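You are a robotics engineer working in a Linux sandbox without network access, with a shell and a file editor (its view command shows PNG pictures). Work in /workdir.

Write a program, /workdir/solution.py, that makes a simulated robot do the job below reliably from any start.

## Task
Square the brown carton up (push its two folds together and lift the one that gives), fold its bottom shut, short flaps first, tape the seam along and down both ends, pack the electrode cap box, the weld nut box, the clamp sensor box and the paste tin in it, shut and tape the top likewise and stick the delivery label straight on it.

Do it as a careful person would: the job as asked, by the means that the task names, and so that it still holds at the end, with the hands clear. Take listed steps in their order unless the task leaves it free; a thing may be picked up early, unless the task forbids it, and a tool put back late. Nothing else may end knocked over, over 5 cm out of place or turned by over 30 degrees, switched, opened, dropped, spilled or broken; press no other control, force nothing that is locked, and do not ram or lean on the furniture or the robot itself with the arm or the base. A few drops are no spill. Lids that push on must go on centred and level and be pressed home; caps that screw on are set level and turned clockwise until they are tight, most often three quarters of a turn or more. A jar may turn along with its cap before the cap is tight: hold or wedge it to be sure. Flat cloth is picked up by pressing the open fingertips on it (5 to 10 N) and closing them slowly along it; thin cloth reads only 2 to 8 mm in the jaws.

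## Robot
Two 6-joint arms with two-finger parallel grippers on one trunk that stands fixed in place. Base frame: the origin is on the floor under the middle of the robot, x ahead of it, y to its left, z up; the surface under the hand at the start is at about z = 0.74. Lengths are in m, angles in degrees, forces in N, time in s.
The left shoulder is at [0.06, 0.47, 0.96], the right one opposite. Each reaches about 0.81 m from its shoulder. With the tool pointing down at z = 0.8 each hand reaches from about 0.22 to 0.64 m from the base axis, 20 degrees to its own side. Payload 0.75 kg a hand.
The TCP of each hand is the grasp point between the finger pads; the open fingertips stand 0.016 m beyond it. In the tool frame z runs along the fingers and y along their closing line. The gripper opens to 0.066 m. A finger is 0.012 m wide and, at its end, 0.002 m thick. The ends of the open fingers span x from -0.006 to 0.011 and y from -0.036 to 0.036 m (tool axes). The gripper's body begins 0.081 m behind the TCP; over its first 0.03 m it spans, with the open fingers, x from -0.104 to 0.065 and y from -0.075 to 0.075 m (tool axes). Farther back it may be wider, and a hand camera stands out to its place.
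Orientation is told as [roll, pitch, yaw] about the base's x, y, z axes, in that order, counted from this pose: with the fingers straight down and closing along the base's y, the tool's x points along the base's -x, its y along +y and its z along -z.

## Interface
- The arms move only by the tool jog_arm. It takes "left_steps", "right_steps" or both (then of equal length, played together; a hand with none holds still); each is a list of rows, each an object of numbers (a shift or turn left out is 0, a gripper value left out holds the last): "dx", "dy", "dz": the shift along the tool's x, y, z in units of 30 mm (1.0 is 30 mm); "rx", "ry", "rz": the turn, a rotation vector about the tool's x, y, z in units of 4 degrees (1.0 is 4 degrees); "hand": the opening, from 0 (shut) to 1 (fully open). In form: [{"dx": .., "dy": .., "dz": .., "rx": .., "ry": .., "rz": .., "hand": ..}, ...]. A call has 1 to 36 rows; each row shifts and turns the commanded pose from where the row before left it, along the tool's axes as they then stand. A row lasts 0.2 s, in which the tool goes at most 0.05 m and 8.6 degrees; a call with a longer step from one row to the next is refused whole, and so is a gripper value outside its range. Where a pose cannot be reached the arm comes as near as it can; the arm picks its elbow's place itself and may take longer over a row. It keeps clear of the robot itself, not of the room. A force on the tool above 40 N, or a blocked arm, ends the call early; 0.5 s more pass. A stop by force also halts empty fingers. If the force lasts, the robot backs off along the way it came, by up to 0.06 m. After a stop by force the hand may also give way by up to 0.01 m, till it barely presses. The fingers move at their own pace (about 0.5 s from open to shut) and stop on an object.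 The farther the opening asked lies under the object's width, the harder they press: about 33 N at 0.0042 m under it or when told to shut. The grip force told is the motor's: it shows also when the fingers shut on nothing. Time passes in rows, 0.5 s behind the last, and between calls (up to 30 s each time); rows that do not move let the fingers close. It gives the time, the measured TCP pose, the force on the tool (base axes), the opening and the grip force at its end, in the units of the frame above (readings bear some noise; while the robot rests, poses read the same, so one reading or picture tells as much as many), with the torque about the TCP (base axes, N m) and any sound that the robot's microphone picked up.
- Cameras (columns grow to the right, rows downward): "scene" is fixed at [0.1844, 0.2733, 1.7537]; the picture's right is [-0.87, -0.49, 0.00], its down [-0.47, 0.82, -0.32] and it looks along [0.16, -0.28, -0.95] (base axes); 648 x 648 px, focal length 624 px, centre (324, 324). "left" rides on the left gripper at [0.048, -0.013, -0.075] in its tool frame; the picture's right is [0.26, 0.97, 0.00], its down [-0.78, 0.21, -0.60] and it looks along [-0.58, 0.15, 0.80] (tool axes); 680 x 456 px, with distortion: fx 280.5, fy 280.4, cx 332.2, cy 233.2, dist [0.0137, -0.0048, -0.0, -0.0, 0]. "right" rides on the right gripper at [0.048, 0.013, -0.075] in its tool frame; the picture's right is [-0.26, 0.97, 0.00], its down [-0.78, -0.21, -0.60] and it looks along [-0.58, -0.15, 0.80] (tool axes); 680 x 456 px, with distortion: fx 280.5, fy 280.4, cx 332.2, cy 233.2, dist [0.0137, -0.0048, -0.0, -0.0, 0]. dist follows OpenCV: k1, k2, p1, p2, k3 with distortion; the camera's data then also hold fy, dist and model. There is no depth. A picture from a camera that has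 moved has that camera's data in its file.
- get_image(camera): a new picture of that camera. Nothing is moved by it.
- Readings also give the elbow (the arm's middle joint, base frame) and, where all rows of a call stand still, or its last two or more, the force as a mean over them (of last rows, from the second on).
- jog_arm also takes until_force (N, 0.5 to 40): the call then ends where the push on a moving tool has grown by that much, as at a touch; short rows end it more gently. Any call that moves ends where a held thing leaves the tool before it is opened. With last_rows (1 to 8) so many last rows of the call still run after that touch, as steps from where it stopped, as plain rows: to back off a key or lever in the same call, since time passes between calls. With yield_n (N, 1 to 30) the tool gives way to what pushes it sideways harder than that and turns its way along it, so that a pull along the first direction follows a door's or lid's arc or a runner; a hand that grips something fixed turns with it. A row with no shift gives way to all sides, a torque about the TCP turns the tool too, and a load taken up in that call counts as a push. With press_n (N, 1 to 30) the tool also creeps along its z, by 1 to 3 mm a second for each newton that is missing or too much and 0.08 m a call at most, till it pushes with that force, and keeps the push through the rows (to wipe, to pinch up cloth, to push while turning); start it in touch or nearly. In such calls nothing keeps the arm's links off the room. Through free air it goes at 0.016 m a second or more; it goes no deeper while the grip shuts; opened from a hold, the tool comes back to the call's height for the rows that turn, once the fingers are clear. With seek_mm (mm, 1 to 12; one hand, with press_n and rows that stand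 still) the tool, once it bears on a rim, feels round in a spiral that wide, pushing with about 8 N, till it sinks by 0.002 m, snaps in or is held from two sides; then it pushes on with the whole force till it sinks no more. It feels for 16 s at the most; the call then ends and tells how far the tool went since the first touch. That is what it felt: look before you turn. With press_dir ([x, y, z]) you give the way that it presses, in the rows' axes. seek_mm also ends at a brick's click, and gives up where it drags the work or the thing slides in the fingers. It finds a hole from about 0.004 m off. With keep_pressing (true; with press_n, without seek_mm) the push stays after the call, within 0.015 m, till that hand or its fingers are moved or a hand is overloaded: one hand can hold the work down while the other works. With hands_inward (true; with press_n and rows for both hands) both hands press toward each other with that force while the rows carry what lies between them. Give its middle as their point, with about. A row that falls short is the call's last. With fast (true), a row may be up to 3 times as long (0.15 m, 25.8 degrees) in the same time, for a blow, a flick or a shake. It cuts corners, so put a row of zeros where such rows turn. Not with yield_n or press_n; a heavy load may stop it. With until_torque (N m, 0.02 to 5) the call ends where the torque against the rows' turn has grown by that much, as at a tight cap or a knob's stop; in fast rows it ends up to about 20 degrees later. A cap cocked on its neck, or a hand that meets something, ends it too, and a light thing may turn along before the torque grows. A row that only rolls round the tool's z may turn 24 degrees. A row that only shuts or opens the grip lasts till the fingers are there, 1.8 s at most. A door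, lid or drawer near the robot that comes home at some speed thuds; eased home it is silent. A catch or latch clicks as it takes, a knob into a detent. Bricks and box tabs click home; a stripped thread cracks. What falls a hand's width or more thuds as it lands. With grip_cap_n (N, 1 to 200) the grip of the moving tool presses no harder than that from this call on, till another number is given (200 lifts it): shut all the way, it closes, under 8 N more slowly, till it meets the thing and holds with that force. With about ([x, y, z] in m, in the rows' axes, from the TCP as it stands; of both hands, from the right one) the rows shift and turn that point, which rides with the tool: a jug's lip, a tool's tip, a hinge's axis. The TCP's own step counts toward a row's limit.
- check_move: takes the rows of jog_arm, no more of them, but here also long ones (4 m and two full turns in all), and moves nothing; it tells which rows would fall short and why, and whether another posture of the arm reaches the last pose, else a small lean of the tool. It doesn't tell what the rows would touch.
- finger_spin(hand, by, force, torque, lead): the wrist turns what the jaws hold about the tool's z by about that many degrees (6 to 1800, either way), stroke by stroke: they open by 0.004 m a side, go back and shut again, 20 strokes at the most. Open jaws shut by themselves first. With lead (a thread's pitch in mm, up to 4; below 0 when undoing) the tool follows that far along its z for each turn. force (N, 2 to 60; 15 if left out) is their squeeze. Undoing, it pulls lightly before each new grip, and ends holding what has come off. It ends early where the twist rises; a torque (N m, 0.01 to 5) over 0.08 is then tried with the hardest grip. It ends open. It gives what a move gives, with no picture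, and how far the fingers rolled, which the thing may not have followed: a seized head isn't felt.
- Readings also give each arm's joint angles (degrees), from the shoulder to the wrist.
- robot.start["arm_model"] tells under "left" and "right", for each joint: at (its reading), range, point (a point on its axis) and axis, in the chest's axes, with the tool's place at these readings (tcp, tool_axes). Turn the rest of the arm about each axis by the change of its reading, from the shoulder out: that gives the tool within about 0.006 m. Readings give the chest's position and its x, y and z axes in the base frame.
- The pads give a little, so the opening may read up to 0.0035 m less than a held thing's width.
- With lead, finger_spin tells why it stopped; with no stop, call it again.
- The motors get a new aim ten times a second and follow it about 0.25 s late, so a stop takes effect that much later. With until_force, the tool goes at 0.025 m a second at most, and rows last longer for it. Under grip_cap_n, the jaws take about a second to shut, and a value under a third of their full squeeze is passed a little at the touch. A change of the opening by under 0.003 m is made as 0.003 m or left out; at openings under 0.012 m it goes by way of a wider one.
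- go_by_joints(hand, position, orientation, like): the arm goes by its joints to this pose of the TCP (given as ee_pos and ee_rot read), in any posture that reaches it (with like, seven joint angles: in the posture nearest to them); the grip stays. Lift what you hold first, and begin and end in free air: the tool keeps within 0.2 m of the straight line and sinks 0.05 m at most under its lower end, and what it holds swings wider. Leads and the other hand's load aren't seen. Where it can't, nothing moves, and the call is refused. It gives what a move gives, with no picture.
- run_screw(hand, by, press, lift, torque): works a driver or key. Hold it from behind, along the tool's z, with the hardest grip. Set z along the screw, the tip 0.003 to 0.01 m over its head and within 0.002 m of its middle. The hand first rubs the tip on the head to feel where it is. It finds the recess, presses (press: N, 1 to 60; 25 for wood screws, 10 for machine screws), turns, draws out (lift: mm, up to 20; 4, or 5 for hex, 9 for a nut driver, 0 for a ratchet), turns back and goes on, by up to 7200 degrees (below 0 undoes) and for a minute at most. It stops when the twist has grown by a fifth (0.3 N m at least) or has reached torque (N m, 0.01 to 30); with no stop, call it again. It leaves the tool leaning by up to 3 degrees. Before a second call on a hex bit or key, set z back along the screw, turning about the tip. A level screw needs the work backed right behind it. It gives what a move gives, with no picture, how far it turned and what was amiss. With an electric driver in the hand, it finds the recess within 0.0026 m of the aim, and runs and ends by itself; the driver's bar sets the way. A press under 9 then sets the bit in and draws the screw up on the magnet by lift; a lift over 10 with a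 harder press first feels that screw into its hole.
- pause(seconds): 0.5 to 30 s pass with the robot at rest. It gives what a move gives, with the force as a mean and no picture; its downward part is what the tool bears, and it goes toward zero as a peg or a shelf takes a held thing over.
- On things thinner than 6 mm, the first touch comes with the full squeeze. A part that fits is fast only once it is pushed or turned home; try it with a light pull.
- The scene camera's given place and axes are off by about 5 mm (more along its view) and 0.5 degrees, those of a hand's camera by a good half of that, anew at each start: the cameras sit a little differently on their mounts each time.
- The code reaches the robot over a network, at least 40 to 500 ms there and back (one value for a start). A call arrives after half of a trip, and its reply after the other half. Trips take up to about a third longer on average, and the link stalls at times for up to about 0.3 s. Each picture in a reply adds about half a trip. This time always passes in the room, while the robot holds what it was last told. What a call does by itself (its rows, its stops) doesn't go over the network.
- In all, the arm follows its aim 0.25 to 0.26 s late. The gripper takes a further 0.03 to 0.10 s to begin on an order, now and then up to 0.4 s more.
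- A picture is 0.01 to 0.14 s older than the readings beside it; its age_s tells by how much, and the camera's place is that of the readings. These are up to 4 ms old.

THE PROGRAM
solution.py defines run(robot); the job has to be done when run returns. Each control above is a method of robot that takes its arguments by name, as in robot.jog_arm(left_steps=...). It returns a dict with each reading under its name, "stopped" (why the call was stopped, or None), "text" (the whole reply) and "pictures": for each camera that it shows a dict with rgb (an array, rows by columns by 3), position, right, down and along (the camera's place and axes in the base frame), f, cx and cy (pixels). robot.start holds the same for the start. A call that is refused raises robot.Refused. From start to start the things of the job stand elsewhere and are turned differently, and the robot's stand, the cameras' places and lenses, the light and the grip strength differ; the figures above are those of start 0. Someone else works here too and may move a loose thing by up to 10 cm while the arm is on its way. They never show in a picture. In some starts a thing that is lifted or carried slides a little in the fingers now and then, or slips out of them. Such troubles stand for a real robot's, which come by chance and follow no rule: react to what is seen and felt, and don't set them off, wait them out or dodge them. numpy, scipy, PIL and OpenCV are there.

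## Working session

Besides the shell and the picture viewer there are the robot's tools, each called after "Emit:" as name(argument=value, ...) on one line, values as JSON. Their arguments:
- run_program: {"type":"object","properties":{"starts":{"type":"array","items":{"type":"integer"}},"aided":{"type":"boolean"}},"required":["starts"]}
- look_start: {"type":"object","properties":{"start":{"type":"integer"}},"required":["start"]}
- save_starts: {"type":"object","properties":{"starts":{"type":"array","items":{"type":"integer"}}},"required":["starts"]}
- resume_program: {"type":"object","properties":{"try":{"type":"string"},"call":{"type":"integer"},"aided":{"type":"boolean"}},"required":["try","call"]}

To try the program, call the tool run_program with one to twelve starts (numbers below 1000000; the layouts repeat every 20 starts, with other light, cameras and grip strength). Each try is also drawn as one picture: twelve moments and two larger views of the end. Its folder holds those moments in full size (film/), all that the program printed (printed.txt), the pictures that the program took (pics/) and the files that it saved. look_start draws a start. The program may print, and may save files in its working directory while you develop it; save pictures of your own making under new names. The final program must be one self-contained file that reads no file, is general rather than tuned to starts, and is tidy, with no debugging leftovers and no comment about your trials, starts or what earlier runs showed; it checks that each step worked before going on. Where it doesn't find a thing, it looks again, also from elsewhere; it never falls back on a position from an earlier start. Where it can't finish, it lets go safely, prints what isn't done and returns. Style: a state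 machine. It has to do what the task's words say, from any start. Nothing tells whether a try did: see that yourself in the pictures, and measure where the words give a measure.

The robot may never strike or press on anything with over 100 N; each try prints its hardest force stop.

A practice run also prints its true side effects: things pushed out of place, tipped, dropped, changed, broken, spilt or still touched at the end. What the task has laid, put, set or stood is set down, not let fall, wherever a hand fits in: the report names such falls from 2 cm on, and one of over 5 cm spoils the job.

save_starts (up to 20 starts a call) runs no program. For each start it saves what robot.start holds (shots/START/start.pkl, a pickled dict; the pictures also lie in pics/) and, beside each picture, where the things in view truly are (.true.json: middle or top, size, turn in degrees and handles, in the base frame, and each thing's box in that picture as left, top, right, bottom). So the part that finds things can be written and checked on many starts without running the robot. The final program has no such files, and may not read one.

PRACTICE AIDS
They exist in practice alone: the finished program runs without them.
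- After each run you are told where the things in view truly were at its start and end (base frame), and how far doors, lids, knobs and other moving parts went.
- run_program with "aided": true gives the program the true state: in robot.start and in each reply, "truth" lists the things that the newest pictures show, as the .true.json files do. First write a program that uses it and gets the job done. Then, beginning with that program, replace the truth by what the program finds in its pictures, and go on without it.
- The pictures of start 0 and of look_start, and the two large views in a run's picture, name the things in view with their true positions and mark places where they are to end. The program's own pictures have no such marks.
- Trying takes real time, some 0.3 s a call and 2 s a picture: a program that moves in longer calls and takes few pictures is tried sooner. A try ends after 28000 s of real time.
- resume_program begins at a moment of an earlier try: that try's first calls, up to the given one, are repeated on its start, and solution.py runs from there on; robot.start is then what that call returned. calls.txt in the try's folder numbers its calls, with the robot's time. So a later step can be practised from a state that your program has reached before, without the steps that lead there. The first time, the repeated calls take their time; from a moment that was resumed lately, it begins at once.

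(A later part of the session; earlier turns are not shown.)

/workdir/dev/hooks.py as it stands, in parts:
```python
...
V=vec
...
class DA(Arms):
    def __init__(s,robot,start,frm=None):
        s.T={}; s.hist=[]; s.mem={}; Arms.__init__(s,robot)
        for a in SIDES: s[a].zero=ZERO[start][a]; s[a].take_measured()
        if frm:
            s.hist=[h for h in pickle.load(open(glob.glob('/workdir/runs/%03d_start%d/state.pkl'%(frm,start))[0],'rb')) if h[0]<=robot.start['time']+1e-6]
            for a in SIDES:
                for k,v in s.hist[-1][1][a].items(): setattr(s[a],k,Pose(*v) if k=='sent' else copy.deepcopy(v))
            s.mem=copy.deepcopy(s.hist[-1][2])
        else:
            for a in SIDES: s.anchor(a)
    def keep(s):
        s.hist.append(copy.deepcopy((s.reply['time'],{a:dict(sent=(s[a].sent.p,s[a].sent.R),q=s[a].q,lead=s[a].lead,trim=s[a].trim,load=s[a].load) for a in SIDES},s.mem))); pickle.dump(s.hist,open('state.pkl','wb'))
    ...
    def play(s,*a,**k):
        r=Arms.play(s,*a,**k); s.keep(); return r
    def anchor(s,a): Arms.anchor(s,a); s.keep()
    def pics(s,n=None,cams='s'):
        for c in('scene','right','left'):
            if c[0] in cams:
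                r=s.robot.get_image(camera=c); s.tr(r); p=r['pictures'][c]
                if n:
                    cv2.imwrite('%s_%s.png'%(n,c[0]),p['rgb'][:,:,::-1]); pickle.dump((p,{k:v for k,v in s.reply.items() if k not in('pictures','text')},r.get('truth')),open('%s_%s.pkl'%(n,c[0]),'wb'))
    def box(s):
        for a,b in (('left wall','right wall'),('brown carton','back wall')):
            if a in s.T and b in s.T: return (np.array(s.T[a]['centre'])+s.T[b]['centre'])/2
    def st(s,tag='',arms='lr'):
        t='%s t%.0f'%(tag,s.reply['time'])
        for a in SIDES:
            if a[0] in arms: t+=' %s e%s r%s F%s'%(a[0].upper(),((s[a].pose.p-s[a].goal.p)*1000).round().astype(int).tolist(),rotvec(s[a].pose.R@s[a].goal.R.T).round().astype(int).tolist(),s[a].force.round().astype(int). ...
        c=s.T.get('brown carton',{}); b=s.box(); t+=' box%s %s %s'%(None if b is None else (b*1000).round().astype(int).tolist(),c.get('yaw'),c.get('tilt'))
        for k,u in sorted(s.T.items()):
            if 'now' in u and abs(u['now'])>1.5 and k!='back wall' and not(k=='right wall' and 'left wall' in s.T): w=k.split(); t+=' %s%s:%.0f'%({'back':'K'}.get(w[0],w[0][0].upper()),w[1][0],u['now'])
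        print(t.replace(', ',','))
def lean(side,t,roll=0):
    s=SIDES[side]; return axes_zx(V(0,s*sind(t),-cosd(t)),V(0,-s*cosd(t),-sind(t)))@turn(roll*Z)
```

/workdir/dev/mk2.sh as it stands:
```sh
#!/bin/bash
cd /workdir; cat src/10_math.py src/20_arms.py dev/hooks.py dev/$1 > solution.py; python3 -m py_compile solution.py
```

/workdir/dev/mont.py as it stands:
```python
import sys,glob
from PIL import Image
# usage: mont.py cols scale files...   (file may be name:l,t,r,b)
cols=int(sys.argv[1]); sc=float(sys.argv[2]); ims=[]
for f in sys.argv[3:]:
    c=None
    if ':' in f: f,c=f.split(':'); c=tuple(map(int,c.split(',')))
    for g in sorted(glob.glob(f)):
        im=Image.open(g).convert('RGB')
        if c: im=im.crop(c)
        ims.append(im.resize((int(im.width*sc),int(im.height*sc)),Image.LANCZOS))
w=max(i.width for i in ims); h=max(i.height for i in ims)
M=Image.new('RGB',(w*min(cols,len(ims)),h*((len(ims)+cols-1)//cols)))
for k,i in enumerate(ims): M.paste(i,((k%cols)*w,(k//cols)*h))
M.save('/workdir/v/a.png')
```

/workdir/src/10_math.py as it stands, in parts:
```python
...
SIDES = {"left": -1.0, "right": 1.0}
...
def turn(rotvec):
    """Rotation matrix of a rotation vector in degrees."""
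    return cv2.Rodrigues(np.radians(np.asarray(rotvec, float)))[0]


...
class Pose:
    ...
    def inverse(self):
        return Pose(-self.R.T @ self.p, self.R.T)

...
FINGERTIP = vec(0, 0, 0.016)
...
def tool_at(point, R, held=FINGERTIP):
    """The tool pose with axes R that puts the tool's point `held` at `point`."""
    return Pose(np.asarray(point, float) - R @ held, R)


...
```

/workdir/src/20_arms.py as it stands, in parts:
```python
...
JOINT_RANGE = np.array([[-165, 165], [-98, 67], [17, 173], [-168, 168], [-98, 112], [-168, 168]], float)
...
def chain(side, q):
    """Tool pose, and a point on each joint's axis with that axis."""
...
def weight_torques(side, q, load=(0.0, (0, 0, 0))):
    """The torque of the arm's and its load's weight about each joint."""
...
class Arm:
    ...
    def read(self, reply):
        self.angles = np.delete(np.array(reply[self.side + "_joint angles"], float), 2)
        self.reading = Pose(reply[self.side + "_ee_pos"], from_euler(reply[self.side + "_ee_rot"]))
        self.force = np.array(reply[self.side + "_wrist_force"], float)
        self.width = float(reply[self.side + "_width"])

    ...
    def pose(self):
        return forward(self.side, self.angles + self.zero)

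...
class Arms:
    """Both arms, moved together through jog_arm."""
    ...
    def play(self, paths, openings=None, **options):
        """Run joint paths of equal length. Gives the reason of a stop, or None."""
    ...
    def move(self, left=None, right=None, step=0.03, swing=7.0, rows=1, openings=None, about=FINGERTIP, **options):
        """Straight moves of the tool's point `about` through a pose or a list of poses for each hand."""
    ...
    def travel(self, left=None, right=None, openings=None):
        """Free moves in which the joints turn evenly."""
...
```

```bash
cd /workdir; cat dev/e10.py; cat dev/e9.py; cat runs/022_start7/printed.txt | tail -30; tail -5 runs/022_start7/calls.txt | cut -c1-200
```

```text
def run(robot):
    d=Dev(robot); rng=np.random.default_rng(2); log=[]
    qc={a:ikn(a,*d.cmd[a],d.q(a)) for a in SG}
    def notes(r,tag):
        t=[l for l in r['text'].split('\n') if not l.startswith(('left_','right_','chest','time','truth')) and 'allow a turn' not in l]
        if t: print(tag,t)
    def absolute(a):
        p,R=fk(a,qc[a])[:2]; t0=d.last['time']
        r=robot.go_by_joints(hand=a,position=p.tolist(),orientation=torpy(R).tolist(),like=np.insert(qc[a],2,0).tolist()); q0=d.q(a); d.take(r); notes(r,'gbj'); print(a,'dt',r['time']-t0,(d.q(a)-q0).round(1),(d.q(a)-qc[a]).round(1)); d.cmd[a]=(p,R)
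    def move(T):
        paths={}
        for a,q in T.items(): paths[a]=jpath(a,qc[a],q)
        n=max(map(len,paths.values()))
        r=d.play({a:P+[P[-1]]*(n-len(P)) for a,P in paths.items()}); notes(r,len(log)//2)
        for a in T: log.append((a,qc[a].copy(),T[a].copy(),d.q(a),d.F(a),r['stopped'])); qc[a]=T[a]
    for a in SG: absolute(a)
    for ph in (0,1):
        yl,yr=((0.15,0.35),(-0.3,-0.1)) if ph==0 else ((-0.15,0.05),(-0.6,-0.45))
        for k in range(8):
            T={}
            for a,yy in (('left',yl),('right',yr)):
                while True:
                    p=V(rng.uniform(.3,.45),rng.uniform(*yy),rng.uniform(.9,1.02)); R=rot(Z,rng.uniform(-15,15))@side(SG[a],rng.uniform(10,80))@rot(Z,rng.uniform(-80,80))
                    q=ikn(a,p,R,qc[a])
                    if q is not None and 25<q[4]<100 and q[2]>35 and abs(q[3])<130 and abs(q[5])<145 and q[1]<55: break
                T[a]=q
            move(T)
            for s in (2,2,0.6): move({a:qc[a]+rng.choice([-1,1],6)*s*rng.uniform(0.7,1.3,6)*V(1,1,1,2,2,2) for a in SG})
    for a in SG: print((d.q(a)-qc[a]).round(1)); absolute(a)
    pickle.dump(log,open('log.pkl','wb'))
def run(robot):
    d=D3(robot,7,22)
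    d.pic('scene'); c=boxc(d); print(c); h=0.122
    def both(c,gap,tilt,roll=0):
        Q=rot(Y,roll); return dict(left=tip(c+Y*(h+gap/1000),Q@side(-1,tilt)),right=tip(c-Y*(h+gap/1000),Q@side(1,tilt)))
    goq(d,hand={'left':0.8,'right':0.8},**both(c+Z*0.08,50,55))
    d.go(**both(c,15,60),v=0.02); d.st('near')
    d.go(**both(c,-8,60),v=0.005); d.st('squeeze')
    c1=V(0.35,-0.17,0.93)
    d.go(**both(c+Z*0.05,-8,70),v=0.015); d.st('lift')
    d.go(**both(c1,-8,90),v=0.015,w=5); d.st('up')
    for a in (45,90): d.go(**both(c1,-8,90,a),w=6); d.st(a)
    c1[2]=0.874
    d.go(**both(c1,-8,90,90),v=0.008); d.st('down')
    d.go(**both(c1+Z*0.003,30,90,90),v=0.008); d.pics('a','s'); d.st('free'); flaps(d)
    c=boxc(d)
    def fl(a,r=0.06,tilt=None):
        t=np.radians(a); o={}
        for n,s in SG.items():
            p=c+V(0,-s*0.118,0.047)+r*V(0,s*np.sin(t),np.cos(t))+0.003*V(0,-s*np.cos(t),np.sin(t))
            o[n]=tip(p,side(s,max(25,70-a*0.5)))
        return o
    d.go(**{k:(p-SG[k]*Y*0.03,R) for k,(p,R) in fl(0).items()},hand={'left':0.8,'right':0.8}); d.st('before')
    for a in (0,15,30,45,60,75,90):
        d.go(**fl(a),v=0.008); flaps(d)
    d.pics('b','srl')
    for a in (75,60,45,30,15):
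        d.go(**fl(a),v=0.008); flaps(d)
    d.pics('c','s')
start t27 L[334,-24,752] F[7,-6,-4] R[328,-286,918] F[-5,-8,2] C[0.341,-0.157,0.742] -92.0 0  Lw:89
shift t30 L[329,-82,756] F[-8,13,5] R[328,-339,916] F[8,4,4] C[0.338,-0.215,0.744] -91.0 1  Lw:92
[0.     0.005  0.0013] [ 0.325 -0.332  0.913] -0.33499999999999996
lean t32 L[329,-83,756] F[-6,12,4] R[327,-337,920] F[-8,-9,0] C[0.338,-0.216,0.744] -91.0 1  Lw:93
press t33 L[335,-80,756] F[-4,13,4] R[330,-332,919] F[-10,-11,11] C[0.342,-0.216,0.744] -92.0 1  Lw:94
left off t35 L[321,-59,752] F[7,-11,-7] R[330,-326,919] F[-6,-5,9] C[0.342,-0.216,0.742] -92.0 0  Lw:95
left away t38 L[301,98,896] F[7,-8,-4] R[330,-326,919] F[-3,-4,6] C[0.342,-0.216,0.742] -92.0 0  Lw:95
105 t40 L[300,99,896] F[7,-9,-5] R[331,-298,914] F[-4,-6,6] C[0.342,-0.216,0.742] -92.0 0  Lw:105
115 t41 L[300,99,896] F[6,-8,-4] R[330,-271,901] F[-5,-7,3] C[0.342,-0.216,0.742] -91.0 0  Lw:115
125 t43 L[300,99,896] F[5,-6,-6] R[330,-246,886] F[-6,-9,1] C[0.342,-0.215,0.742] -91.0 0  Lw:126
135 t45 L[300,99,896] F[5,-7,-4] R[330,-225,867] F[-8,-10,3] C[0.342,-0.215,0.742] -91.0 0  Lw:135
STOPPED stopped in row 4 (right hand): the force on the tool passed its limit at 40 N (the readings are from after the stop); the commanded pose is now the measured one
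145 t46 L[300,99,896] F[0,-1,1] R[340,-212,869] F[2,2,3] C[0.352,-0.199,0.742] -91.0 0  Lw:134
135 t49 L[299,99,896] F[0,0,1] R[328,-221,863] F[8,11,-3] CNone None None  Lw:134
120 t51 L[299,99,896] F[-1,-1,1] R[326,-253,890] F[8,10,-3] CNone None None  Lw:120
105 t53 L[299,99,896] F[0,-1,1] R[325,-294,908] F[7,10,-2] CNone None None  Lw:104
90 t55 L[299,99,896] F[0,-1,0] R[325,-338,915] F[9,8,-2] CNone None None  Lw:89
free t57 L[299,99,896] F[0,-1,0] R[326,-367,944] F[8,7,-2] CNone None None  Lw:88
free t58 L[299,99,896] F[0,0,1] R[325,-468,975] F[9,4,1] C[0.352,-0.199,0.742] -91.0 0  Lw:88
34 54.8 s jog_arm
35 56.8 s jog_arm
36 58.4 s jog_arm
37 58.7 s get_image
38 59.2 s get_image
```

View /workdir/runs/022_start7/film.png

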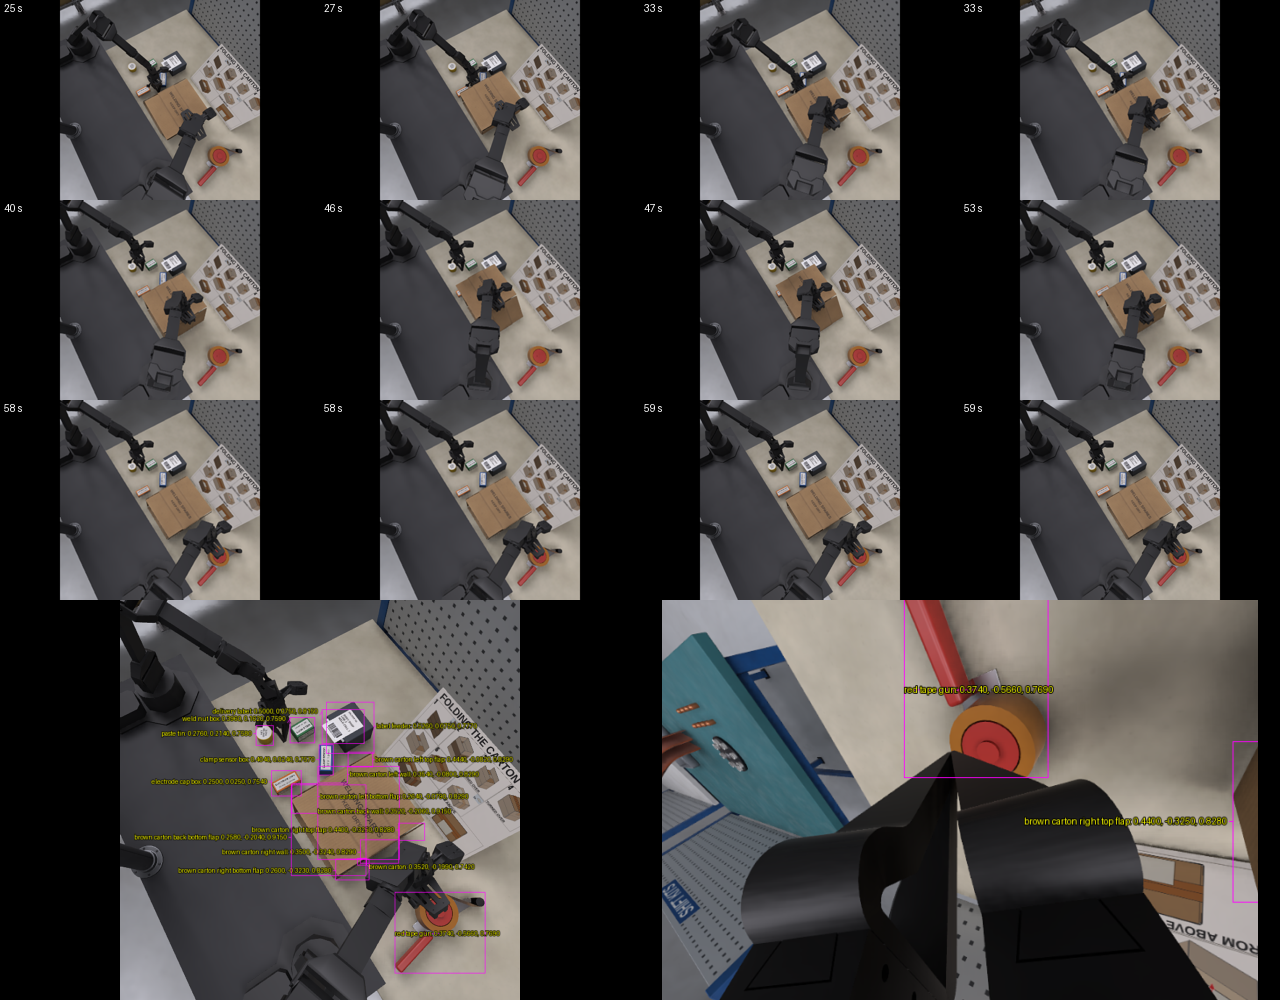

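```bash
cd /workdir; cat > dev/e11.py <<'E'
def run(robot):
    d=DA(robot,7)
    d.pics(); c=d.box(); print(c); h=0.122
    def both(g,gap,roll,lt=50):
        return dict(left=tool_at(g+Y*(h+gap/1000),lean('left',lt)),right=tool_at(g-Y*(h+gap/1000),turn((roll-90)*Y)@lean('right',65)))
    g=c+Z*0.025
    d.travel(**both(g+Z*0.07,40,0),openings={'left':0,'right':0.055}); d.st('over')
    d.move(**both(g,15,0),step=0.02); d.st('near')
    d.move(**both(g,-6,0),step=0.004); d.pics('a'); d.st('squeeze')
    g1=V(0.37,-0.17,0.95)
    d.move(**both(g1,-6,0),step=0.012); d.pics(); d.st('lift')
    for a in (30,60,90): d.move(**both(g1,-6,a),swing=5); d.pics(); d.st(a)
    g1[2]=0.876
    d.move(**both(g1,-6,90),step=0.008); d.pics(); d.st('down')
    d.move(**both(g1,30,90),step=0.006); d.pics('b','srl'); d.st('free')
    for k,u in d.T.items(): print(k,u['centre'],u.get('size'),u.get('now'))
E
dev/mk2.sh e11.py
```

```text
(no output)
```

Emit:
resume_program(try="022_start7", call=36, aided=true)

```text
start 7: the program crashed; ended at 77 s after 11 calls; force stops 0; side effects: none; picture: runs/026_start7/film.png
truly, at the start (base frame, m): brown carton middle [0.335, -0.165, 0.742], turned -90.0 degrees; electrode cap box middle [0.25, 0.025, 0.754], turned -2.0 degrees; brown carton inside top [0.29, -0.165, 0.828], turned -90.0 degrees; weld nut box middle [0.396, 0.162, 0.759], turned -178.0 degrees; clamp sensor box middle [0.402, 0.024, 0.757], turned 55.0 degrees; paste tin middle [0.276, 0.214, 0.758], turned 58.0 degrees; delivery label middle [0.5, 0.075, 0.815], turned -90.0 degrees; brown carton back top flap middle [0.429, -0.335, 0.752], turned to 0.0 degrees (shut 90.0, open 0.0); brown carton back wall middle [0.335, -0.335, 0.752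], turned to 178.0 degrees (shut 90.0, open 0.0); leaflet middle [0.669, -0.27, 0.873], turned -90.0 degrees; brown carton front top flap middle [0.429, -0.165, 0.742], turned to 0.0 degrees (shut 90.0, open 0.0); brown carton left top flap middle [0.425, -0.13, 0.749], turned to 0.0 degrees (shut 90.0, open 0.0); brown carton left wall middle [0.335, -0.13, 0.749], turned to 2.0 degrees (shut 90.0, open 0.0); brown carton back bottom flap middle [0.241, -0.335, 0.752], turned to 0.0 degrees (shut 90.0, open 0.0); red tape gun middle [0.374, -0.566, 0.769], turned 10.0 degrees; brown carton front bottom flap middle [0.241, -0.165, 0.742], turned to 0.0 degrees (shut 90.0, open 0.0)
truly, at the end (base frame, m): brown carton middle [0.363, -0.149, 0.742], turned -89.0 degrees; electrode cap box middle [0.25, 0.025, 0.754], turned -2.0 degrees; weld nut box middle [0.396, 0.162, 0.759], turned -178.0 degrees; clamp sensor box middle [0.404, 0.027, 0.757], turned 56.0 degrees; paste tin middle [0.276, 0.214, 0.758], turned 58.0 degrees; delivery label middle [0.5, 0.075, 0.815], turned -90.0 degrees; brown carton right wall middle [0.365, -0.28, 0.828], turned to 83.9 degrees (shut 90.0, open 0.0); brown carton left wall middle [0.362, -0.037, 0.828], turned to 83.9 degrees (shut 90.0, open 0.0); brown carton back wall middle [0.363, -0.167, 0.914], turned to 96.1 degrees (shut 90.0, open 0.0); brown carton right bottom flap middle [0.275, -0.281, 0.828], turned to 0.0 degrees (shut 90.0, open 0.0); brown carton right top flap middle [0.455, -0.279, 0.828], turned to -0.0 degrees (shut 90.0, open 0.0); brown carton left top flap middle [0.452, -0.035, 0.828], turned to 0.0 degrees (shut 90.0, open 0.0); brown carton back top flap middle [0.457, -0.166, 0.914], turned to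 0.0 degrees (shut 90.0, open 0.0); brown carton left bottom flap middle [0.272, -0.038, 0.828], turned to 0.0 degrees (shut 90.0, open 0.0); brown carton back bottom flap middle [0.27, -0.169, 0.914], turned to 0.0 degrees (shut 90.0, open 0.0); brown carton front bottom flap middle [0.269, -0.151, 0.742], turned to 0.1 degrees (shut 90.0, open 0.0)
truly, parts that move: brown carton back top flap turns from 90 (shut) to 0 (open) degrees: 0 at the start, 0 to 0 on the way, 0 at the end; brown carton back wall turns from 90 (shut) to 0 (open) degrees: 178 at the start, 90.4 to 178 on the way, 96.1 at the end; brown carton front top flap turns from 90 (shut) to 0 (open) degrees: 0 at the start, 0 to 0.1 on the way, 0.1 at the end; brown carton left top flap turns from 90 (shut) to 0 (open) degrees: 0 at the start, 0 to 0 on the way, 0 at the end; brown carton left wall turns from 90 (shut) to 0 (open) degrees: 2 at the start, 2 to 89.6 on the way, 83.9 at the end; brown carton back bottom flap turns from 90 (shut) to 0 (open) degrees: 0 at the start, 0 to 0 on the way, 0 at the end; brown carton front bottom flap turns from 90 (shut) to 0 (open) degrees: 0 at the start, 0 to 0.1 on the way, 0.1 at the end; brown carton left bottom flap turns from 90 (shut) to 0 (open) degrees: 0 at the start, 0 to 0 on the way, 0 at the end
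  NOTE stops so far: 1, the hardest at 40 N
  NOTE stops so far: 1, the hardest at 40 N
[ 0.352 -0.202  0.829]
  NOTE stops so far: 1, the hardest at 40 N
over t67 L e[-1,1,0] r[0,0,0] F[-7,8,2] R e[0,-1,1] r[0,0,0] F[3,-1,3] box[352,-202,829] -91.0 0 Lw:88
  NOTE stops so far: 1, the hardest at 40 N
near t69 L e[0,0,1] r[0,0,0] F[-7,9,3] R e[1,0,0] r[0,0,0] F[-5,0,6] box[352,-202,829] -91.0 0 Lw:88
  NOTE stops so far: 1, the hardest at 40 N
squeeze t71 L e[9,7,-1] r[0,0,1] F[-8,16,4] R e[6,-8,1] r[0,0,-2] F[4,-8,3] box[355,-203,829] -90.0 0 Lw:90
  NOTE stops so far: 1, the hardest at 40 N
lift t74 L e[-1,1,-2] r[0,0,0] F[1,-2,-6] R e[0,0,0] r[0,0,0] F[0,-1,-8] box[364,-158,828] -89.0 0 Lw:84
  NOTE stops so far: 1, the hardest at 40 N
30 t77 L e[-1,1,0] r[0,0,0] F[1,-2,-7] R e[-1,0,-1] r[0,0,0] F[-2,-1,-8] box[364,-158,828] -89.0 0 Lw:84
Traceback (most recent call last):
  File "solution.py", line 383, in run
    for a in (30,60,90): d.move(**both(g1,-6,a),swing=5); d.pics(); d.st(a)
                         ~~~~~~^^^^^^^^^^^^^^^^^^^^^^^^^
  File "solution.py", line 306, in move
    return self.play({side: self[side].line(self[side].q, poses[side]) for side in legs}, openings, **options)
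                            ~~~~~~~~~~~~~~~^^^^^^^^^^^^^^^^^^^^^^^^^^^
  File "solution.py", line 226, in line
    raise Failed(f"the {self.side} arm cannot follow its path")
<run_path>.Failed: the right arm cannot follow its path
```

```bash
cd /workdir; ls runs/026_start7 runs/026_start7/film; cat runs/026_start7/calls.txt | tail -14; sed -i "s/'allow a turn' not in l\]/'allow a turn' not in l and 'stops so far' not in l]/" dev/hooks.py
```

```text
runs/026_start7:
a_s.pkl
a_s.png
calls.txt
film
film.png
pics
printed.txt
solution.py
state.pkl

runs/026_start7/film:
00_57s.png
01_61s.png
02_61s.png
03_67s.png
04_67s.png
05_72s.png
06_72s.png
07_75s.png
08_75s.png
09_77s.png
10_77s.png
11_77s.png
34 54.8 s jog_arm
35 56.8 s jog_arm
36 58.4 s jog_arm
37 59.4 s go_by_joints
38 60.4 s go_by_joints
39 60.7 s get_image
40 67.3 s jog_arm
41 69.1 s jog_arm
42 71.1 s jog_arm
43 71.5 s get_image
44 74.4 s jog_arm
45 74.7 s get_image
46 76.9 s jog_arm
47 77.2 s get_image
```

View /workdir/runs/026_start7/film.png

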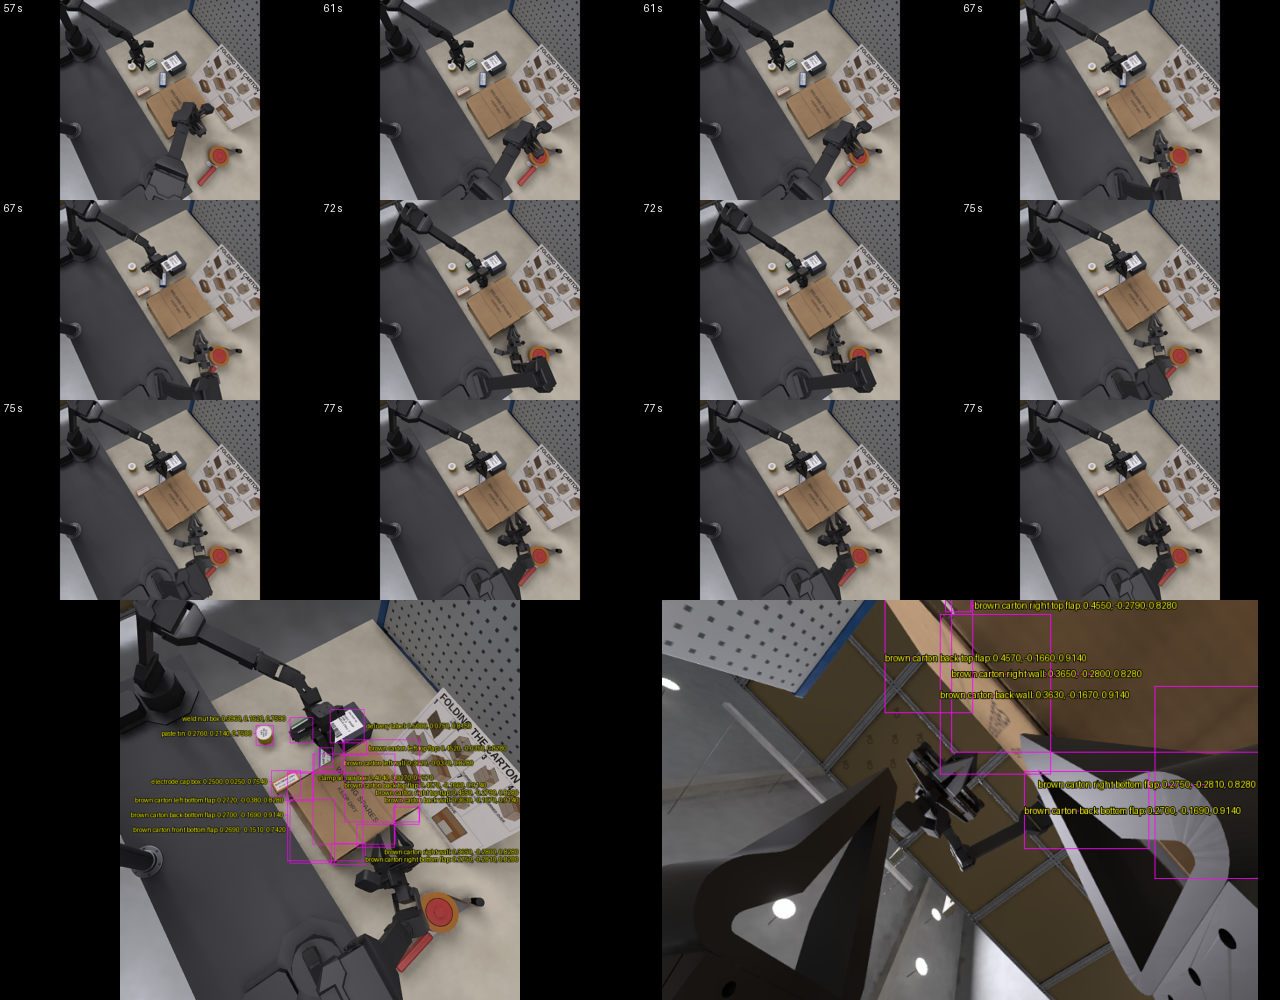

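```bash
cd /workdir; cat > dev/e11.py <<'E'
def run(robot):
    d=DA(robot,7,26)
    d.pics(); c=V(0.352,-0.202,0.829); h=0.122
    def both(g,gap,roll,lt=50):
        return dict(left=tool_at(g+Y*(h+gap/1000),lean('left',lt)),right=tool_at(g-Y*(h+gap/1000),turn((roll-90)*Y)@lean('right',65)))
    g=c+Z*0.025
    for k in range(1,9):
        d.move(**both(g+Z*0.005*k,-6,0),step=0.005); d.st(k); print('   ',d.left.pose(FINGERTIP),d.right.pose(FINGERTIP),d.T['left wall']['centre'],d.T['right wall']['centre'],d.right.width)
        if k in(2,6): d.pics('a%d'%k,'lr')
E
dev/mk2.sh e11.py
```

```text
(no output)
```

Emit:
resume_program(try="026_start7", call=42, aided=true)

```text
start 7: the program ran to its end; ended at 82 s after 13 calls; force stops 0; side effects: spares right is still touched; spares left is still touched; picture: runs/027_start7/film.png
truly, at the start (base frame, m): brown carton middle [0.335, -0.165, 0.742], turned -90.0 degrees; electrode cap box middle [0.25, 0.025, 0.754], turned -2.0 degrees; brown carton inside top [0.29, -0.165, 0.828], turned -90.0 degrees; weld nut box middle [0.396, 0.162, 0.759], turned -178.0 degrees; clamp sensor box middle [0.402, 0.024, 0.757], turned 55.0 degrees; paste tin middle [0.276, 0.214, 0.758], turned 58.0 degrees; delivery label middle [0.5, 0.075, 0.815], turned -90.0 degrees; brown carton back top flap middle [0.429, -0.335, 0.752], turned to 0.0 degrees (shut 90.0, open 0.0); brown carton back wall middle [0.335, -0.335, 0.752], turned to 178.0 degrees (shut 90.0, open 0.0); leaflet middle [0.669, -0.27, 0.873], turned -90.0 degrees; brown carton front top flap middle [0.429, -0.165, 0.742], turned to 0.0 degrees (shut 90.0, open 0.0); brown carton left top flap middle [0.425, -0.13, 0.749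], turned to 0.0 degrees (shut 90.0, open 0.0); brown carton left wall middle [0.335, -0.13, 0.749], turned to 2.0 degrees (shut 90.0, open 0.0); brown carton back bottom flap middle [0.241, -0.335, 0.752], turned to 0.0 degrees (shut 90.0, open 0.0); red tape gun middle [0.374, -0.566, 0.769], turned 10.0 degrees; brown carton front bottom flap middle [0.241, -0.165, 0.742], turned to 0.0 degrees (shut 90.0, open 0.0)
truly, at the end (base frame, m): brown carton middle [0.355, -0.201, 0.761], turned -90.0 degrees; electrode cap box middle [0.25, 0.025, 0.754], turned -2.0 degrees; weld nut box middle [0.396, 0.162, 0.759], turned -178.0 degrees; clamp sensor box middle [0.404, 0.024, 0.757], turned 56.0 degrees; paste tin middle [0.276, 0.214, 0.758], turned 58.0 degrees; delivery label middle [0.5, 0.075, 0.815], turned -90.0 degrees; brown carton right wall middle [0.354, -0.322, 0.868], turned to 79.7 degrees (shut 90.0, open 0.0); brown carton left wall middle [0.355, -0.082, 0.829], turned to 79.7 degrees (shut 90.0, open 0.0); brown carton right bottom flap middle [0.264, -0.322, 0.868], turned to 0.0 degrees (shut 90.0, open 0.0); brown carton right top flap middle [0.444, -0.323, 0.868], turned to -0.0 degrees (shut 90.0, open 0.0); brown carton left top flap middle [0.445, -0.082, 0.829], turned to 0.0 degrees (shut 90.0, open 0.0); brown carton left bottom flap middle [0.265, -0.082, 0.829], turned to 0.0 degrees (shut 90.0, open 0.0); brown carton back wall middle [0.355, -0.203, 0.935], turned to 100.3 degrees (shut 90.0, open 0.0); brown carton back top flap middle [0.448, -0.203, 0.935], turned to 0.0 degrees (shut 90.0, open 0.0); brown carton back bottom flap middle [0.261, -0.203, 0.935], turned to 0.0 degrees (shut 90.0, open 0.0); brown carton front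 top flap middle [0.448, -0.201, 0.761], turned to 0.1 degrees (shut 90.0, open 0.0)
truly, parts that move: brown carton back top flap turns from 90 (shut) to 0 (open) degrees: 0 at the start, 0 to 0 on the way, 0 at the end; brown carton back wall turns from 90 (shut) to 0 (open) degrees: 178 at the start, 90.4 to 178 on the way, 100.3 at the end; brown carton front top flap turns from 90 (shut) to 0 (open) degrees: 0 at the start, 0 to 0.1 on the way, 0.1 at the end; brown carton left top flap turns from 90 (shut) to 0 (open) degrees: 0 at the start, 0 to 0 on the way, 0 at the end; brown carton left wall turns from 90 (shut) to 0 (open) degrees: 2 at the start, 2 to 89.6 on the way, 79.7 at the end; brown carton back bottom flap turns from 90 (shut) to 0 (open) degrees: 0 at the start, 0 to 0 on the way, 0 at the end; brown carton front bottom flap turns from 90 (shut) to 0 (open) degrees: 0 at the start, 0 to 0.1 on the way, 0.1 at the end; brown carton left bottom flap turns from 90 (shut) to 0 (open) degrees: 0 at the start, 0 to 0 on the way, 0 at the end
1 t73 L e[9,7,-5] r[1,0,1] F[0,4,-7] R e[6,-8,0] r[0,0,-2] F[3,-8,-12] box[356,-203,831] -90.0 1 Lw:89
    [ 0.3608 -0.079   0.8536] [ 0.3587 -0.3262  0.8589] [0.355, -0.081, 0.829] [0.356, -0.325, 0.833] 0.0551
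2 t74 L e[9,7,-4] r[1,0,1] F[1,3,-7] R e[6,-7,0] r[0,0,-2] F[3,-5,-11] box[356,-204,833] -90.0 2 Lw:88
    [ 0.3607 -0.0791  0.8596] [ 0.3588 -0.3257  0.8635] [0.355, -0.082, 0.829] [0.356, -0.325, 0.837] 0.0551
3 t76 L e[9,7,-4] r[1,0,1] F[1,3,-8] R e[6,-7,0] r[0,0,-2] F[3,-5,-11] box[356,-203,836] -90.0 3 Lw:86
    [ 0.3615 -0.0786  0.8644] [ 0.359  -0.3257  0.8688] [0.355, -0.081, 0.829] [0.356, -0.325, 0.843] 0.0551
4 t77 L e[9,8,-5] r[1,0,1] F[1,4,-8] R e[6,-7,0] r[0,0,-2] F[3,-5,-11] box[356,-202,838] -90.0 5 Lw:85
    [ 0.3614 -0.0783  0.8689] [ 0.3585 -0.3251  0.8736] [0.355, -0.081, 0.829] [0.356, -0.324, 0.848] 0.0551
5 t78 L e[8,7,-3] r[0,0,1] F[1,4,-8] R e[5,-6,1] r[0,0,-2] F[4,-5,-11] box[355,-202,841] -90.0 6 Lw:84
    [ 0.3605 -0.0789  0.8757] [ 0.3579 -0.3245  0.8797] [0.355, -0.081, 0.829] [0.355, -0.324, 0.854] 0.0551
6 t79 L e[8,7,-4] r[1,0,1] F[1,2,-8] R e[5,-6,1] r[0,0,-2] F[5,-5,-11] box[355,-202,843] -90.0 7 Lw:82
    [ 0.3605 -0.0791  0.8804] [ 0.3575 -0.3243  0.8846] [0.355, -0.081, 0.829] [0.355, -0.323, 0.858] 0.0549
7 t81 L e[7,7,-4] r[1,0,1] F[1,1,-8] R e[5,-6,0] r[0,0,-2] F[5,-6,-11] box[355,-202,846] -90.0 8 Lw:81
    [ 0.3595 -0.0793  0.885 ] [ 0.3574 -0.3238  0.8894] [0.355, -0.081, 0.829] [0.355, -0.323, 0.863] 0.055
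8 t82 L e[7,6,-4] r[0,0,1] F[1,3,-8] R e[4,-6,0] r[0,0,-2] F[4,-5,-11] box[354,-202,848] -90.0 9 Lw:80
    [ 0.3595 -0.0796  0.8899] [ 0.3568 -0.3237  0.894 ] [0.355, -0.082, 0.829] [0.354, -0.322, 0.868] 0.0549
```

```bash
cd /workdir; python3 dev/mont.py 2 1 runs/027_start7/a2_l.png runs/027_start7/a2_r.png runs/027_start7/a6_l.png runs/027_start7/a6_r.png
```

```text
(no output)
```

View /workdir/v/a.png

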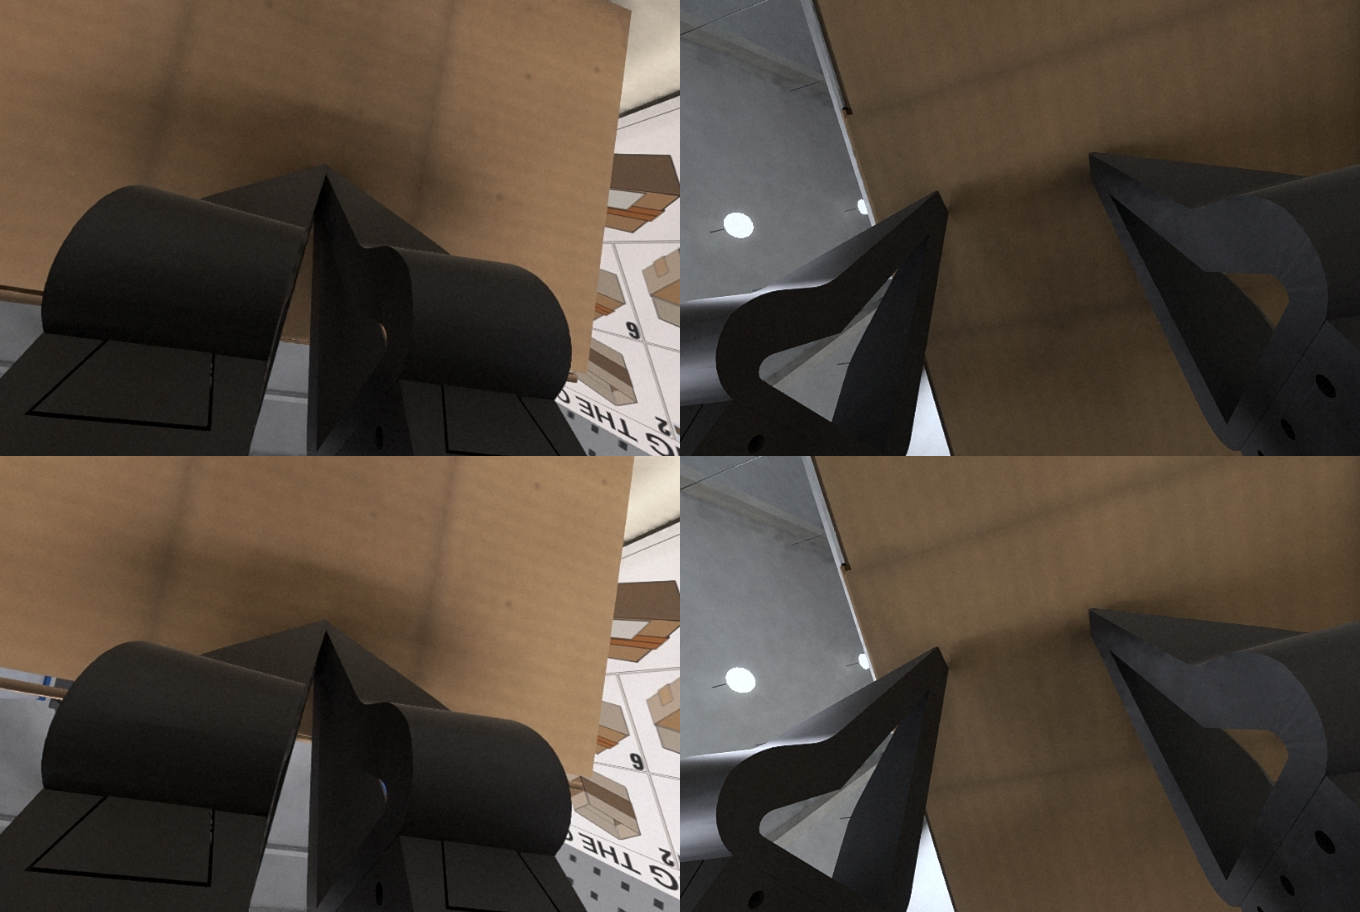

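```bash
cd /workdir; cat > dev/stiff.py <<'E'
import sys,pickle,glob; sys.path.insert(0,'dev')
exec(open('src/10_math.py').read()+open('src/20_arms.py').read())
np.set_printoptions(precision=3,suppress=True,linewidth=200)
for f in glob.glob('runs/02[45]*/log.pkl'):
    L=pickle.load(open(f,'rb')); A=[];B=[];A2=[]
    for a,q0,qc,q,F,st in L:
        t,P,Ax=chain(a,q); J=np.vstack([np.cross(Ax,t.p-P).T,Ax.T]); M=np.linalg.inv(J.T)[:3]
        w=weight_torques(a,q)
        A.append(M*(qc-q)); A2.append(M*w); B.append(F)
    A=np.vstack(A);A2=np.vstack(A2);B=np.hstack(B)
    for AA in (A,np.hstack([A,A2])):
        k=np.linalg.lstsq(AA,B,rcond=None)[0]; print(f,len(L),k,np.std(AA@k-B),np.std(B))
E
python3 dev/stiff.py
```

```text
runs/024_start3/log.pkl 144 [-0.204 -0.331 -0.447 -0.312  0.065 -0.083] 4.841555251344667 5.531854531300495
runs/024_start3/log.pkl 144 [-0.205 -0.312 -0.452 -0.316  0.06  -0.076 -0.     0.021  0.009 -0.309 -0.047 -0.537] 4.835260341816534 5.531854531300495
runs/024_start7/log.pkl 144 [-0.003 -0.27  -0.338 -0.043  0.119  0.004] 5.140733488907812 5.626450430284128
runs/024_start7/log.pkl 144 [-0.147 -0.274 -0.342 -0.21   0.1   -0.025  0.     0.068  0.097 -0.78  -1.068  0.059] 5.040998392520628 5.626450430284128
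runs/025_start3/log.pkl 128 [-0.815 -1.639 -1.138 -0.446  1.262  0.599] 3.7959714072443105 5.721986356316368
runs/025_start3/log.pkl 128 [-1.079 -2.295 -1.116 -0.21   1.442  0.565  0.    -0.247 -0.097  0.277  1.858  4.534] 3.225664426277743 5.721986356316368
```

```bash
cd /workdir; python3 - <<'E'
s=open('dev/hooks.py').read()
s=s.replace("        r=Arms.play(s,*a,**k); s.keep(); return r","""        r=Arms.play(s,*a,**k); s.keep()
        for n in SIDES: s.wl.append((n,(s[n].sent.p,s[n].sent.R),s[n].angles,s[n].force,np.array(s.reply[n+'_wrist_torque']),s[n].q-s[n].zero,s[n].lead))
        pickle.dump(s.wl,open('wl.pkl','wb')); return r""").replace("s.T={}; s.hist=[];","s.T={}; s.wl=[]; s.hist=[];")
open('dev/hooks.py','w').write(s)
E
cat > dev/e11.py <<'E'
def run(robot):
    d=DA(robot,7,26)
    d.pics(); c=V(0.352,-0.202,0.829); h=0.122
    def both(g,gap,roll,lt=50,al=65):
        return dict(left=tool_at(g+Y*(h+gap/1000),lean('left',lt)),right=tool_at(g-Y*(h+gap/1000),turn((roll-90)*Y)@lean('right',al)))
    g=c+Z*0.025
    for s in (-10,-14,-18,-22): d.move(**both(g,s,0),step=0.005); d.st(s)
    for k in range(1,5):
        d.move(**both(g+Z*0.02*k,-22,0),step=0.008); d.st(k)
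    g=g+Z*0.08
    for a in (15,30,45,60,75,90):
        d.move(**both(g,-22,a,al=80),swing=5); d.st(a)
    d.pics('a')
    g[2]=0.876
    d.move(**both(g,-22,90,al=80),step=0.008); d.pics(); d.st('down')
    for s in (-15,-8,0): d.move(**both(g,s,90,al=80),step=0.005); d.st(s)
    d.move(**both(g,30,90,al=80),step=0.006); d.pics('b','srl'); d.st('free')
    for k,u in d.T.items(): print(k,u['centre'],u.get('size'),u.get('now'))
E
dev/mk2.sh e11.py; python3 - <<'E'
exec(open('/workdir/src/10_math.py').read()+open('/workdir/src/20_arms.py').read()+open('/workdir/dev/hooks.py').read())
import itertools
J=JOINT_RANGE.copy(); JOINT_RANGE[:]=[-400,400]
for al in (65,80,90):
  for roll in (0,30,60,90):
    print(al,roll,inverse('right',tool_at(V(0.352,-0.3,0.934),turn((roll-90)*Y)@lean('right',al))).round())
E
```

```text
65 0 [ -7.  17. 152. 107.  87. 100.]
65 30 [ -7.   6. 150.  99.  73. 142.]
65 60 [  -6.    3.  142.   83.   69. -174.]
65 90 [  -5.    7.  132.   69.   75. -137.]
80 0 [-10.  21. 141.  90.  90. 108.]
80 30 [ -9.  17. 140.  87.  86. 143.]
80 60 [ -9.  16. 137.  83.  84. 177.]
80 90 [  -8.   17.  133.   78.   86. -150.]
90 0 [ -9.  24. 133.  82.  94. 113.]
90 30 [ -9.  24. 133.  82.  94. 143.]
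90 60 [ -9.  24. 133.  82.  94. 173.]
90 90 [  -9.   24.  133.   82.   94. -157.]
```

```bash
cd /workdir; python3 - <<'E'
s=open('dev/e11.py').read()
s=s.replace("DA(robot,7,26)","DA(robot,7)").replace("lean('right',al)","lean('right',al,180)").replace(",al=80","")
s=s.replace("    for s in (-10,","""    d.travel(**both(g+Z*0.07,40,0),openings={'left':0,'right':0.055}); d.st('over')
    d.move(**both(g,15,0),step=0.02); d.st('near')
    for s in (-2,-10,""")
open('dev/e11.py','w').write(s)
E
dev/mk2.sh e11.py
```

```text
(no output)
```

Emit:
resume_program(try="022_start7", call=36, aided=true)

```text
start 7: the program crashed; ended at 99 s after 30 calls; force stops 0; side effects: none; picture: runs/028_start7/film.png
truly, at the start (base frame, m): brown carton middle [0.335, -0.165, 0.742], turned -90.0 degrees; electrode cap box middle [0.25, 0.025, 0.754], turned -2.0 degrees; brown carton inside top [0.29, -0.165, 0.828], turned -90.0 degrees; weld nut box middle [0.396, 0.162, 0.759], turned -178.0 degrees; clamp sensor box middle [0.402, 0.024, 0.757], turned 55.0 degrees; paste tin middle [0.276, 0.214, 0.758], turned 58.0 degrees; delivery label middle [0.5, 0.075, 0.815], turned -90.0 degrees; brown carton back top flap middle [0.429, -0.335, 0.752], turned to 0.0 degrees (shut 90.0, open 0.0); brown carton back wall middle [0.335, -0.335, 0.752], turned to 178.0 degrees (shut 90.0, open 0.0); leaflet middle [0.669, -0.27, 0.873], turned -90.0 degrees; brown carton front top flap middle [0.429, -0.165, 0.742], turned to 0.0 degrees (shut 90.0, open 0.0); brown carton left top flap middle [0.425, -0.13, 0.749], turned to 0.0 degrees (shut 90.0, open 0.0); brown carton left wall middle [0.335, -0.13, 0.749], turned to 2.0 degrees (shut 90.0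, open 0.0); brown carton back bottom flap middle [0.241, -0.335, 0.752], turned to 0.0 degrees (shut 90.0, open 0.0); red tape gun middle [0.374, -0.566, 0.769], turned 10.0 degrees; brown carton front bottom flap middle [0.241, -0.165, 0.742], turned to 0.0 degrees (shut 90.0, open 0.0)
truly, at the end (base frame, m): electrode cap box middle [0.25, 0.025, 0.754], turned -2.0 degrees; brown carton inside top [0.323, -0.131, 0.828], turned -96.0 degrees; weld nut box middle [0.396, 0.162, 0.759], turned -178.0 degrees; clamp sensor box middle [0.404, 0.036, 0.757], turned 54.0 degrees; paste tin middle [0.276, 0.214, 0.758], turned 58.0 degrees; delivery label middle [0.5, 0.075, 0.815], turned -90.0 degrees; brown carton left wall middle [0.374, -0.072, 0.808], turned to 47.9 degrees (shut 90.0, open 0.0); brown carton right wall middle [0.348, -0.313, 0.806], turned to 47.9 degrees (shut 90.0, open 0.0); brown carton left bottom flap middle [0.284, -0.062, 0.808], turned to 0.0 degrees (shut 90.0, open 0.0); brown carton back wall middle [0.355, -0.249, 0.872], turned to 132.1 degrees (shut 90.0, open 0.0); brown carton right top flap middle [0.437, -0.323, 0.805], turned to -0.0 degrees (shut 90.0, open 0.0); brown carton right bottom flap middle [0.259, -0.304, 0.805], turned to -0.0 degrees (shut 90.0, open 0.0); brown carton left top flap middle [0.463, -0.081, 0.808], turned to 0.0 degrees (shut 90.0, open 0.0); brown carton back top flap middle [0.448, -0.259, 0.872], turned to 0.1 degrees (shut 90.0, open 0.0); brown carton back bottom flap middle [0.262, -0.239, 0.872], turned to 0.1 degrees (shut 90.0, open 0.0); brown carton front bottom flap middle [0.274, -0.126, 0.742], turned to 0.1 degrees (shut 90.0, open 0.0)
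truly, parts that move: brown carton back top flap turns from 90 (shut) to 0 (open) degrees: 0 at the start, 0 to 0.1 on the way, 0.1 at the end; brown carton back wall turns from 90 (shut) to 0 (open) degrees: 178 at the start, 90.3 to 178 on the way, 132.1 at the end; brown carton front top flap turns from 90 (shut) to 0 (open) degrees: 0 at the start, 0 to 0 on the way, 0 at the end; brown carton left top flap turns from 90 (shut) to 0 (open) degrees: 0 at the start, 0 to 0 on the way, 0 at the end; brown carton left wall turns from 90 (shut) to 0 (open) degrees: 2 at the start, 2 to 89.7 on the way, 47.9 at the end; brown carton back bottom flap turns from 90 (shut) to 0 (open) degrees: 0 at the start, 0 to 0.1 on the way, 0.1 at the end; brown carton front bottom flap turns from 90 (shut) to 0 (open) degrees: 0 at the start, 0 to 0.1 on the way, 0.1 at the end; brown carton left bottom flap turns from 90 (shut) to 0 (open) degrees: 0 at the start, 0 to 0 on the way, 0 at the end
:89
-10 t71 L e[18,13,-4] r[1,0,2] F[-8,19,5] R e[9,-13,0] r[0,0,-3] F[3,-12,3] box[362,-202,829] -92.0 0 Lw:90
-14 t72 L e[23,16,-4] r[1,0,2] F[-8,21,3] R e[10,-16,1] r[0,0,-4] F[3,-15,3] box[366,-201,829] -93.0 0 Lw:90
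-18 t73 L e[29,21,-6] r[1,0,3] F[-8,24,4] R e[13,-19,1] r[0,0,-4] F[2,-16,3] box[370,-200,829] -94.0 0 Lw:90
-22 t74 L e[35,26,-7] r[1,0,4] F[-8,26,4] R e[15,-22,1] r[0,0,-5] F[2,-19,2] box[376,-200,829] -95.0 0 Lw:90
1 t76 L e[37,26,-10] r[2,0,4] F[2,12,-9] R e[14,-20,1] r[0,0,-5] F[3,-17,-10] box[378,-198,839] -96.0 5 Lw:85
2 t77 L e[38,25,-7] r[1,0,4] F[3,11,-7] R e[13,-18,2] r[0,0,-4] F[3,-14,-9] box[377,-197,849] -97.0 10 Lw:79
3 t79 L e[17,12,-5] r[1,0,2] F[3,4,-7] R e[6,-8,0] r[1,0,-2] F[3,-11,-9] box[370,-168,856] -96.0 17 Lw:51
4 t80 L e[0,1,-2] r[0,0,0] F[1,-1,-7] R e[0,1,-1] r[0,0,0] F[4,0,-10] box[365,-157,826] -96.0 0 Lw:76
15 t82 L e[-1,1,-1] r[0,0,0] F[1,-2,-6] R e[-1,1,0] r[0,0,0] F[-3,-1,-7] box[365,-157,826] -96.0 0 Lw:76
30 t83 L e[0,1,0] r[0,0,0] F[2,-3,-7] R e[0,0,0] r[0,0,0] F[-2,0,-8] box[365,-157,826] -96.0 0 Lw:76
45 t85 L e[0,1,1] r[0,0,0] F[1,-1,-6] R e[-1,0,-1] r[0,0,0] F[-1,0,-7] box[365,-157,826] -96.0 0 Lw:76
60 t86 L e[0,1,1] r[0,0,0] F[1,-2,-6] R e[-1,1,-1] r[0,0,0] F[-3,1,-5] box[365,-157,826] -96.0 0 Lw:76
75 t87 L e[0,1,1] r[0,0,0] F[0,-2,-6] R e[-1,0,-1] r[0,0,0] F[-8,2,1] box[365,-157,826] -96.0 0 Lw:76
90 t89 L e[0,0,3] r[0,0,0] F[2,-3,-5] R e[-1,0,0] r[0,0,0] F[-8,1,1] box[365,-157,826] -96.0 0 Lw:76
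down t92 L e[-2,0,2] r[0,0,0] F[0,1,4] R e[0,0,2] r[0,0,0] F[2,-2,5] box[361,-192,808] -96.0 0 Lw:49
-15 t94 L e[1,1,0] r[0,0,0] F[10,-14,-5] R e[-3,2,0] r[0,0,0] F[-7,1,3] box[361,-192,807] -96.0 0 Lw:48
-8 t95 L e[0,1,0] r[0,0,0] F[10,-13,-5] R e[-2,1,-1] r[0,0,0] F[-6,2,1] box[361,-192,807] -96.0 0 Lw:48
0 t96 L e[-1,0,-1] r[0,0,0] F[10,-13,-5] R e[-1,1,0] r[0,0,0] F[-8,2,2] box[361,-192,807] -96.0 0 Lw:48
free t98 L e[0,1,-1] r[0,0,0] F[8,-12,-6] R e[-2,1,0] r[0,0,0] F[-9,2,2] box[361,-192,807] None None Lw:48
electrode cap box [0.25, 0.025, 0.754] [0.088, 0.04, 0.028] None
Traceback (most recent call last):
  File "solution.py", line 393, in run
    for k,u in d.T.items(): print(k,u['centre'],u.get('size'),u.get('now'))
                                    ~^^^^^^^^^^
KeyError: 'centre'
```

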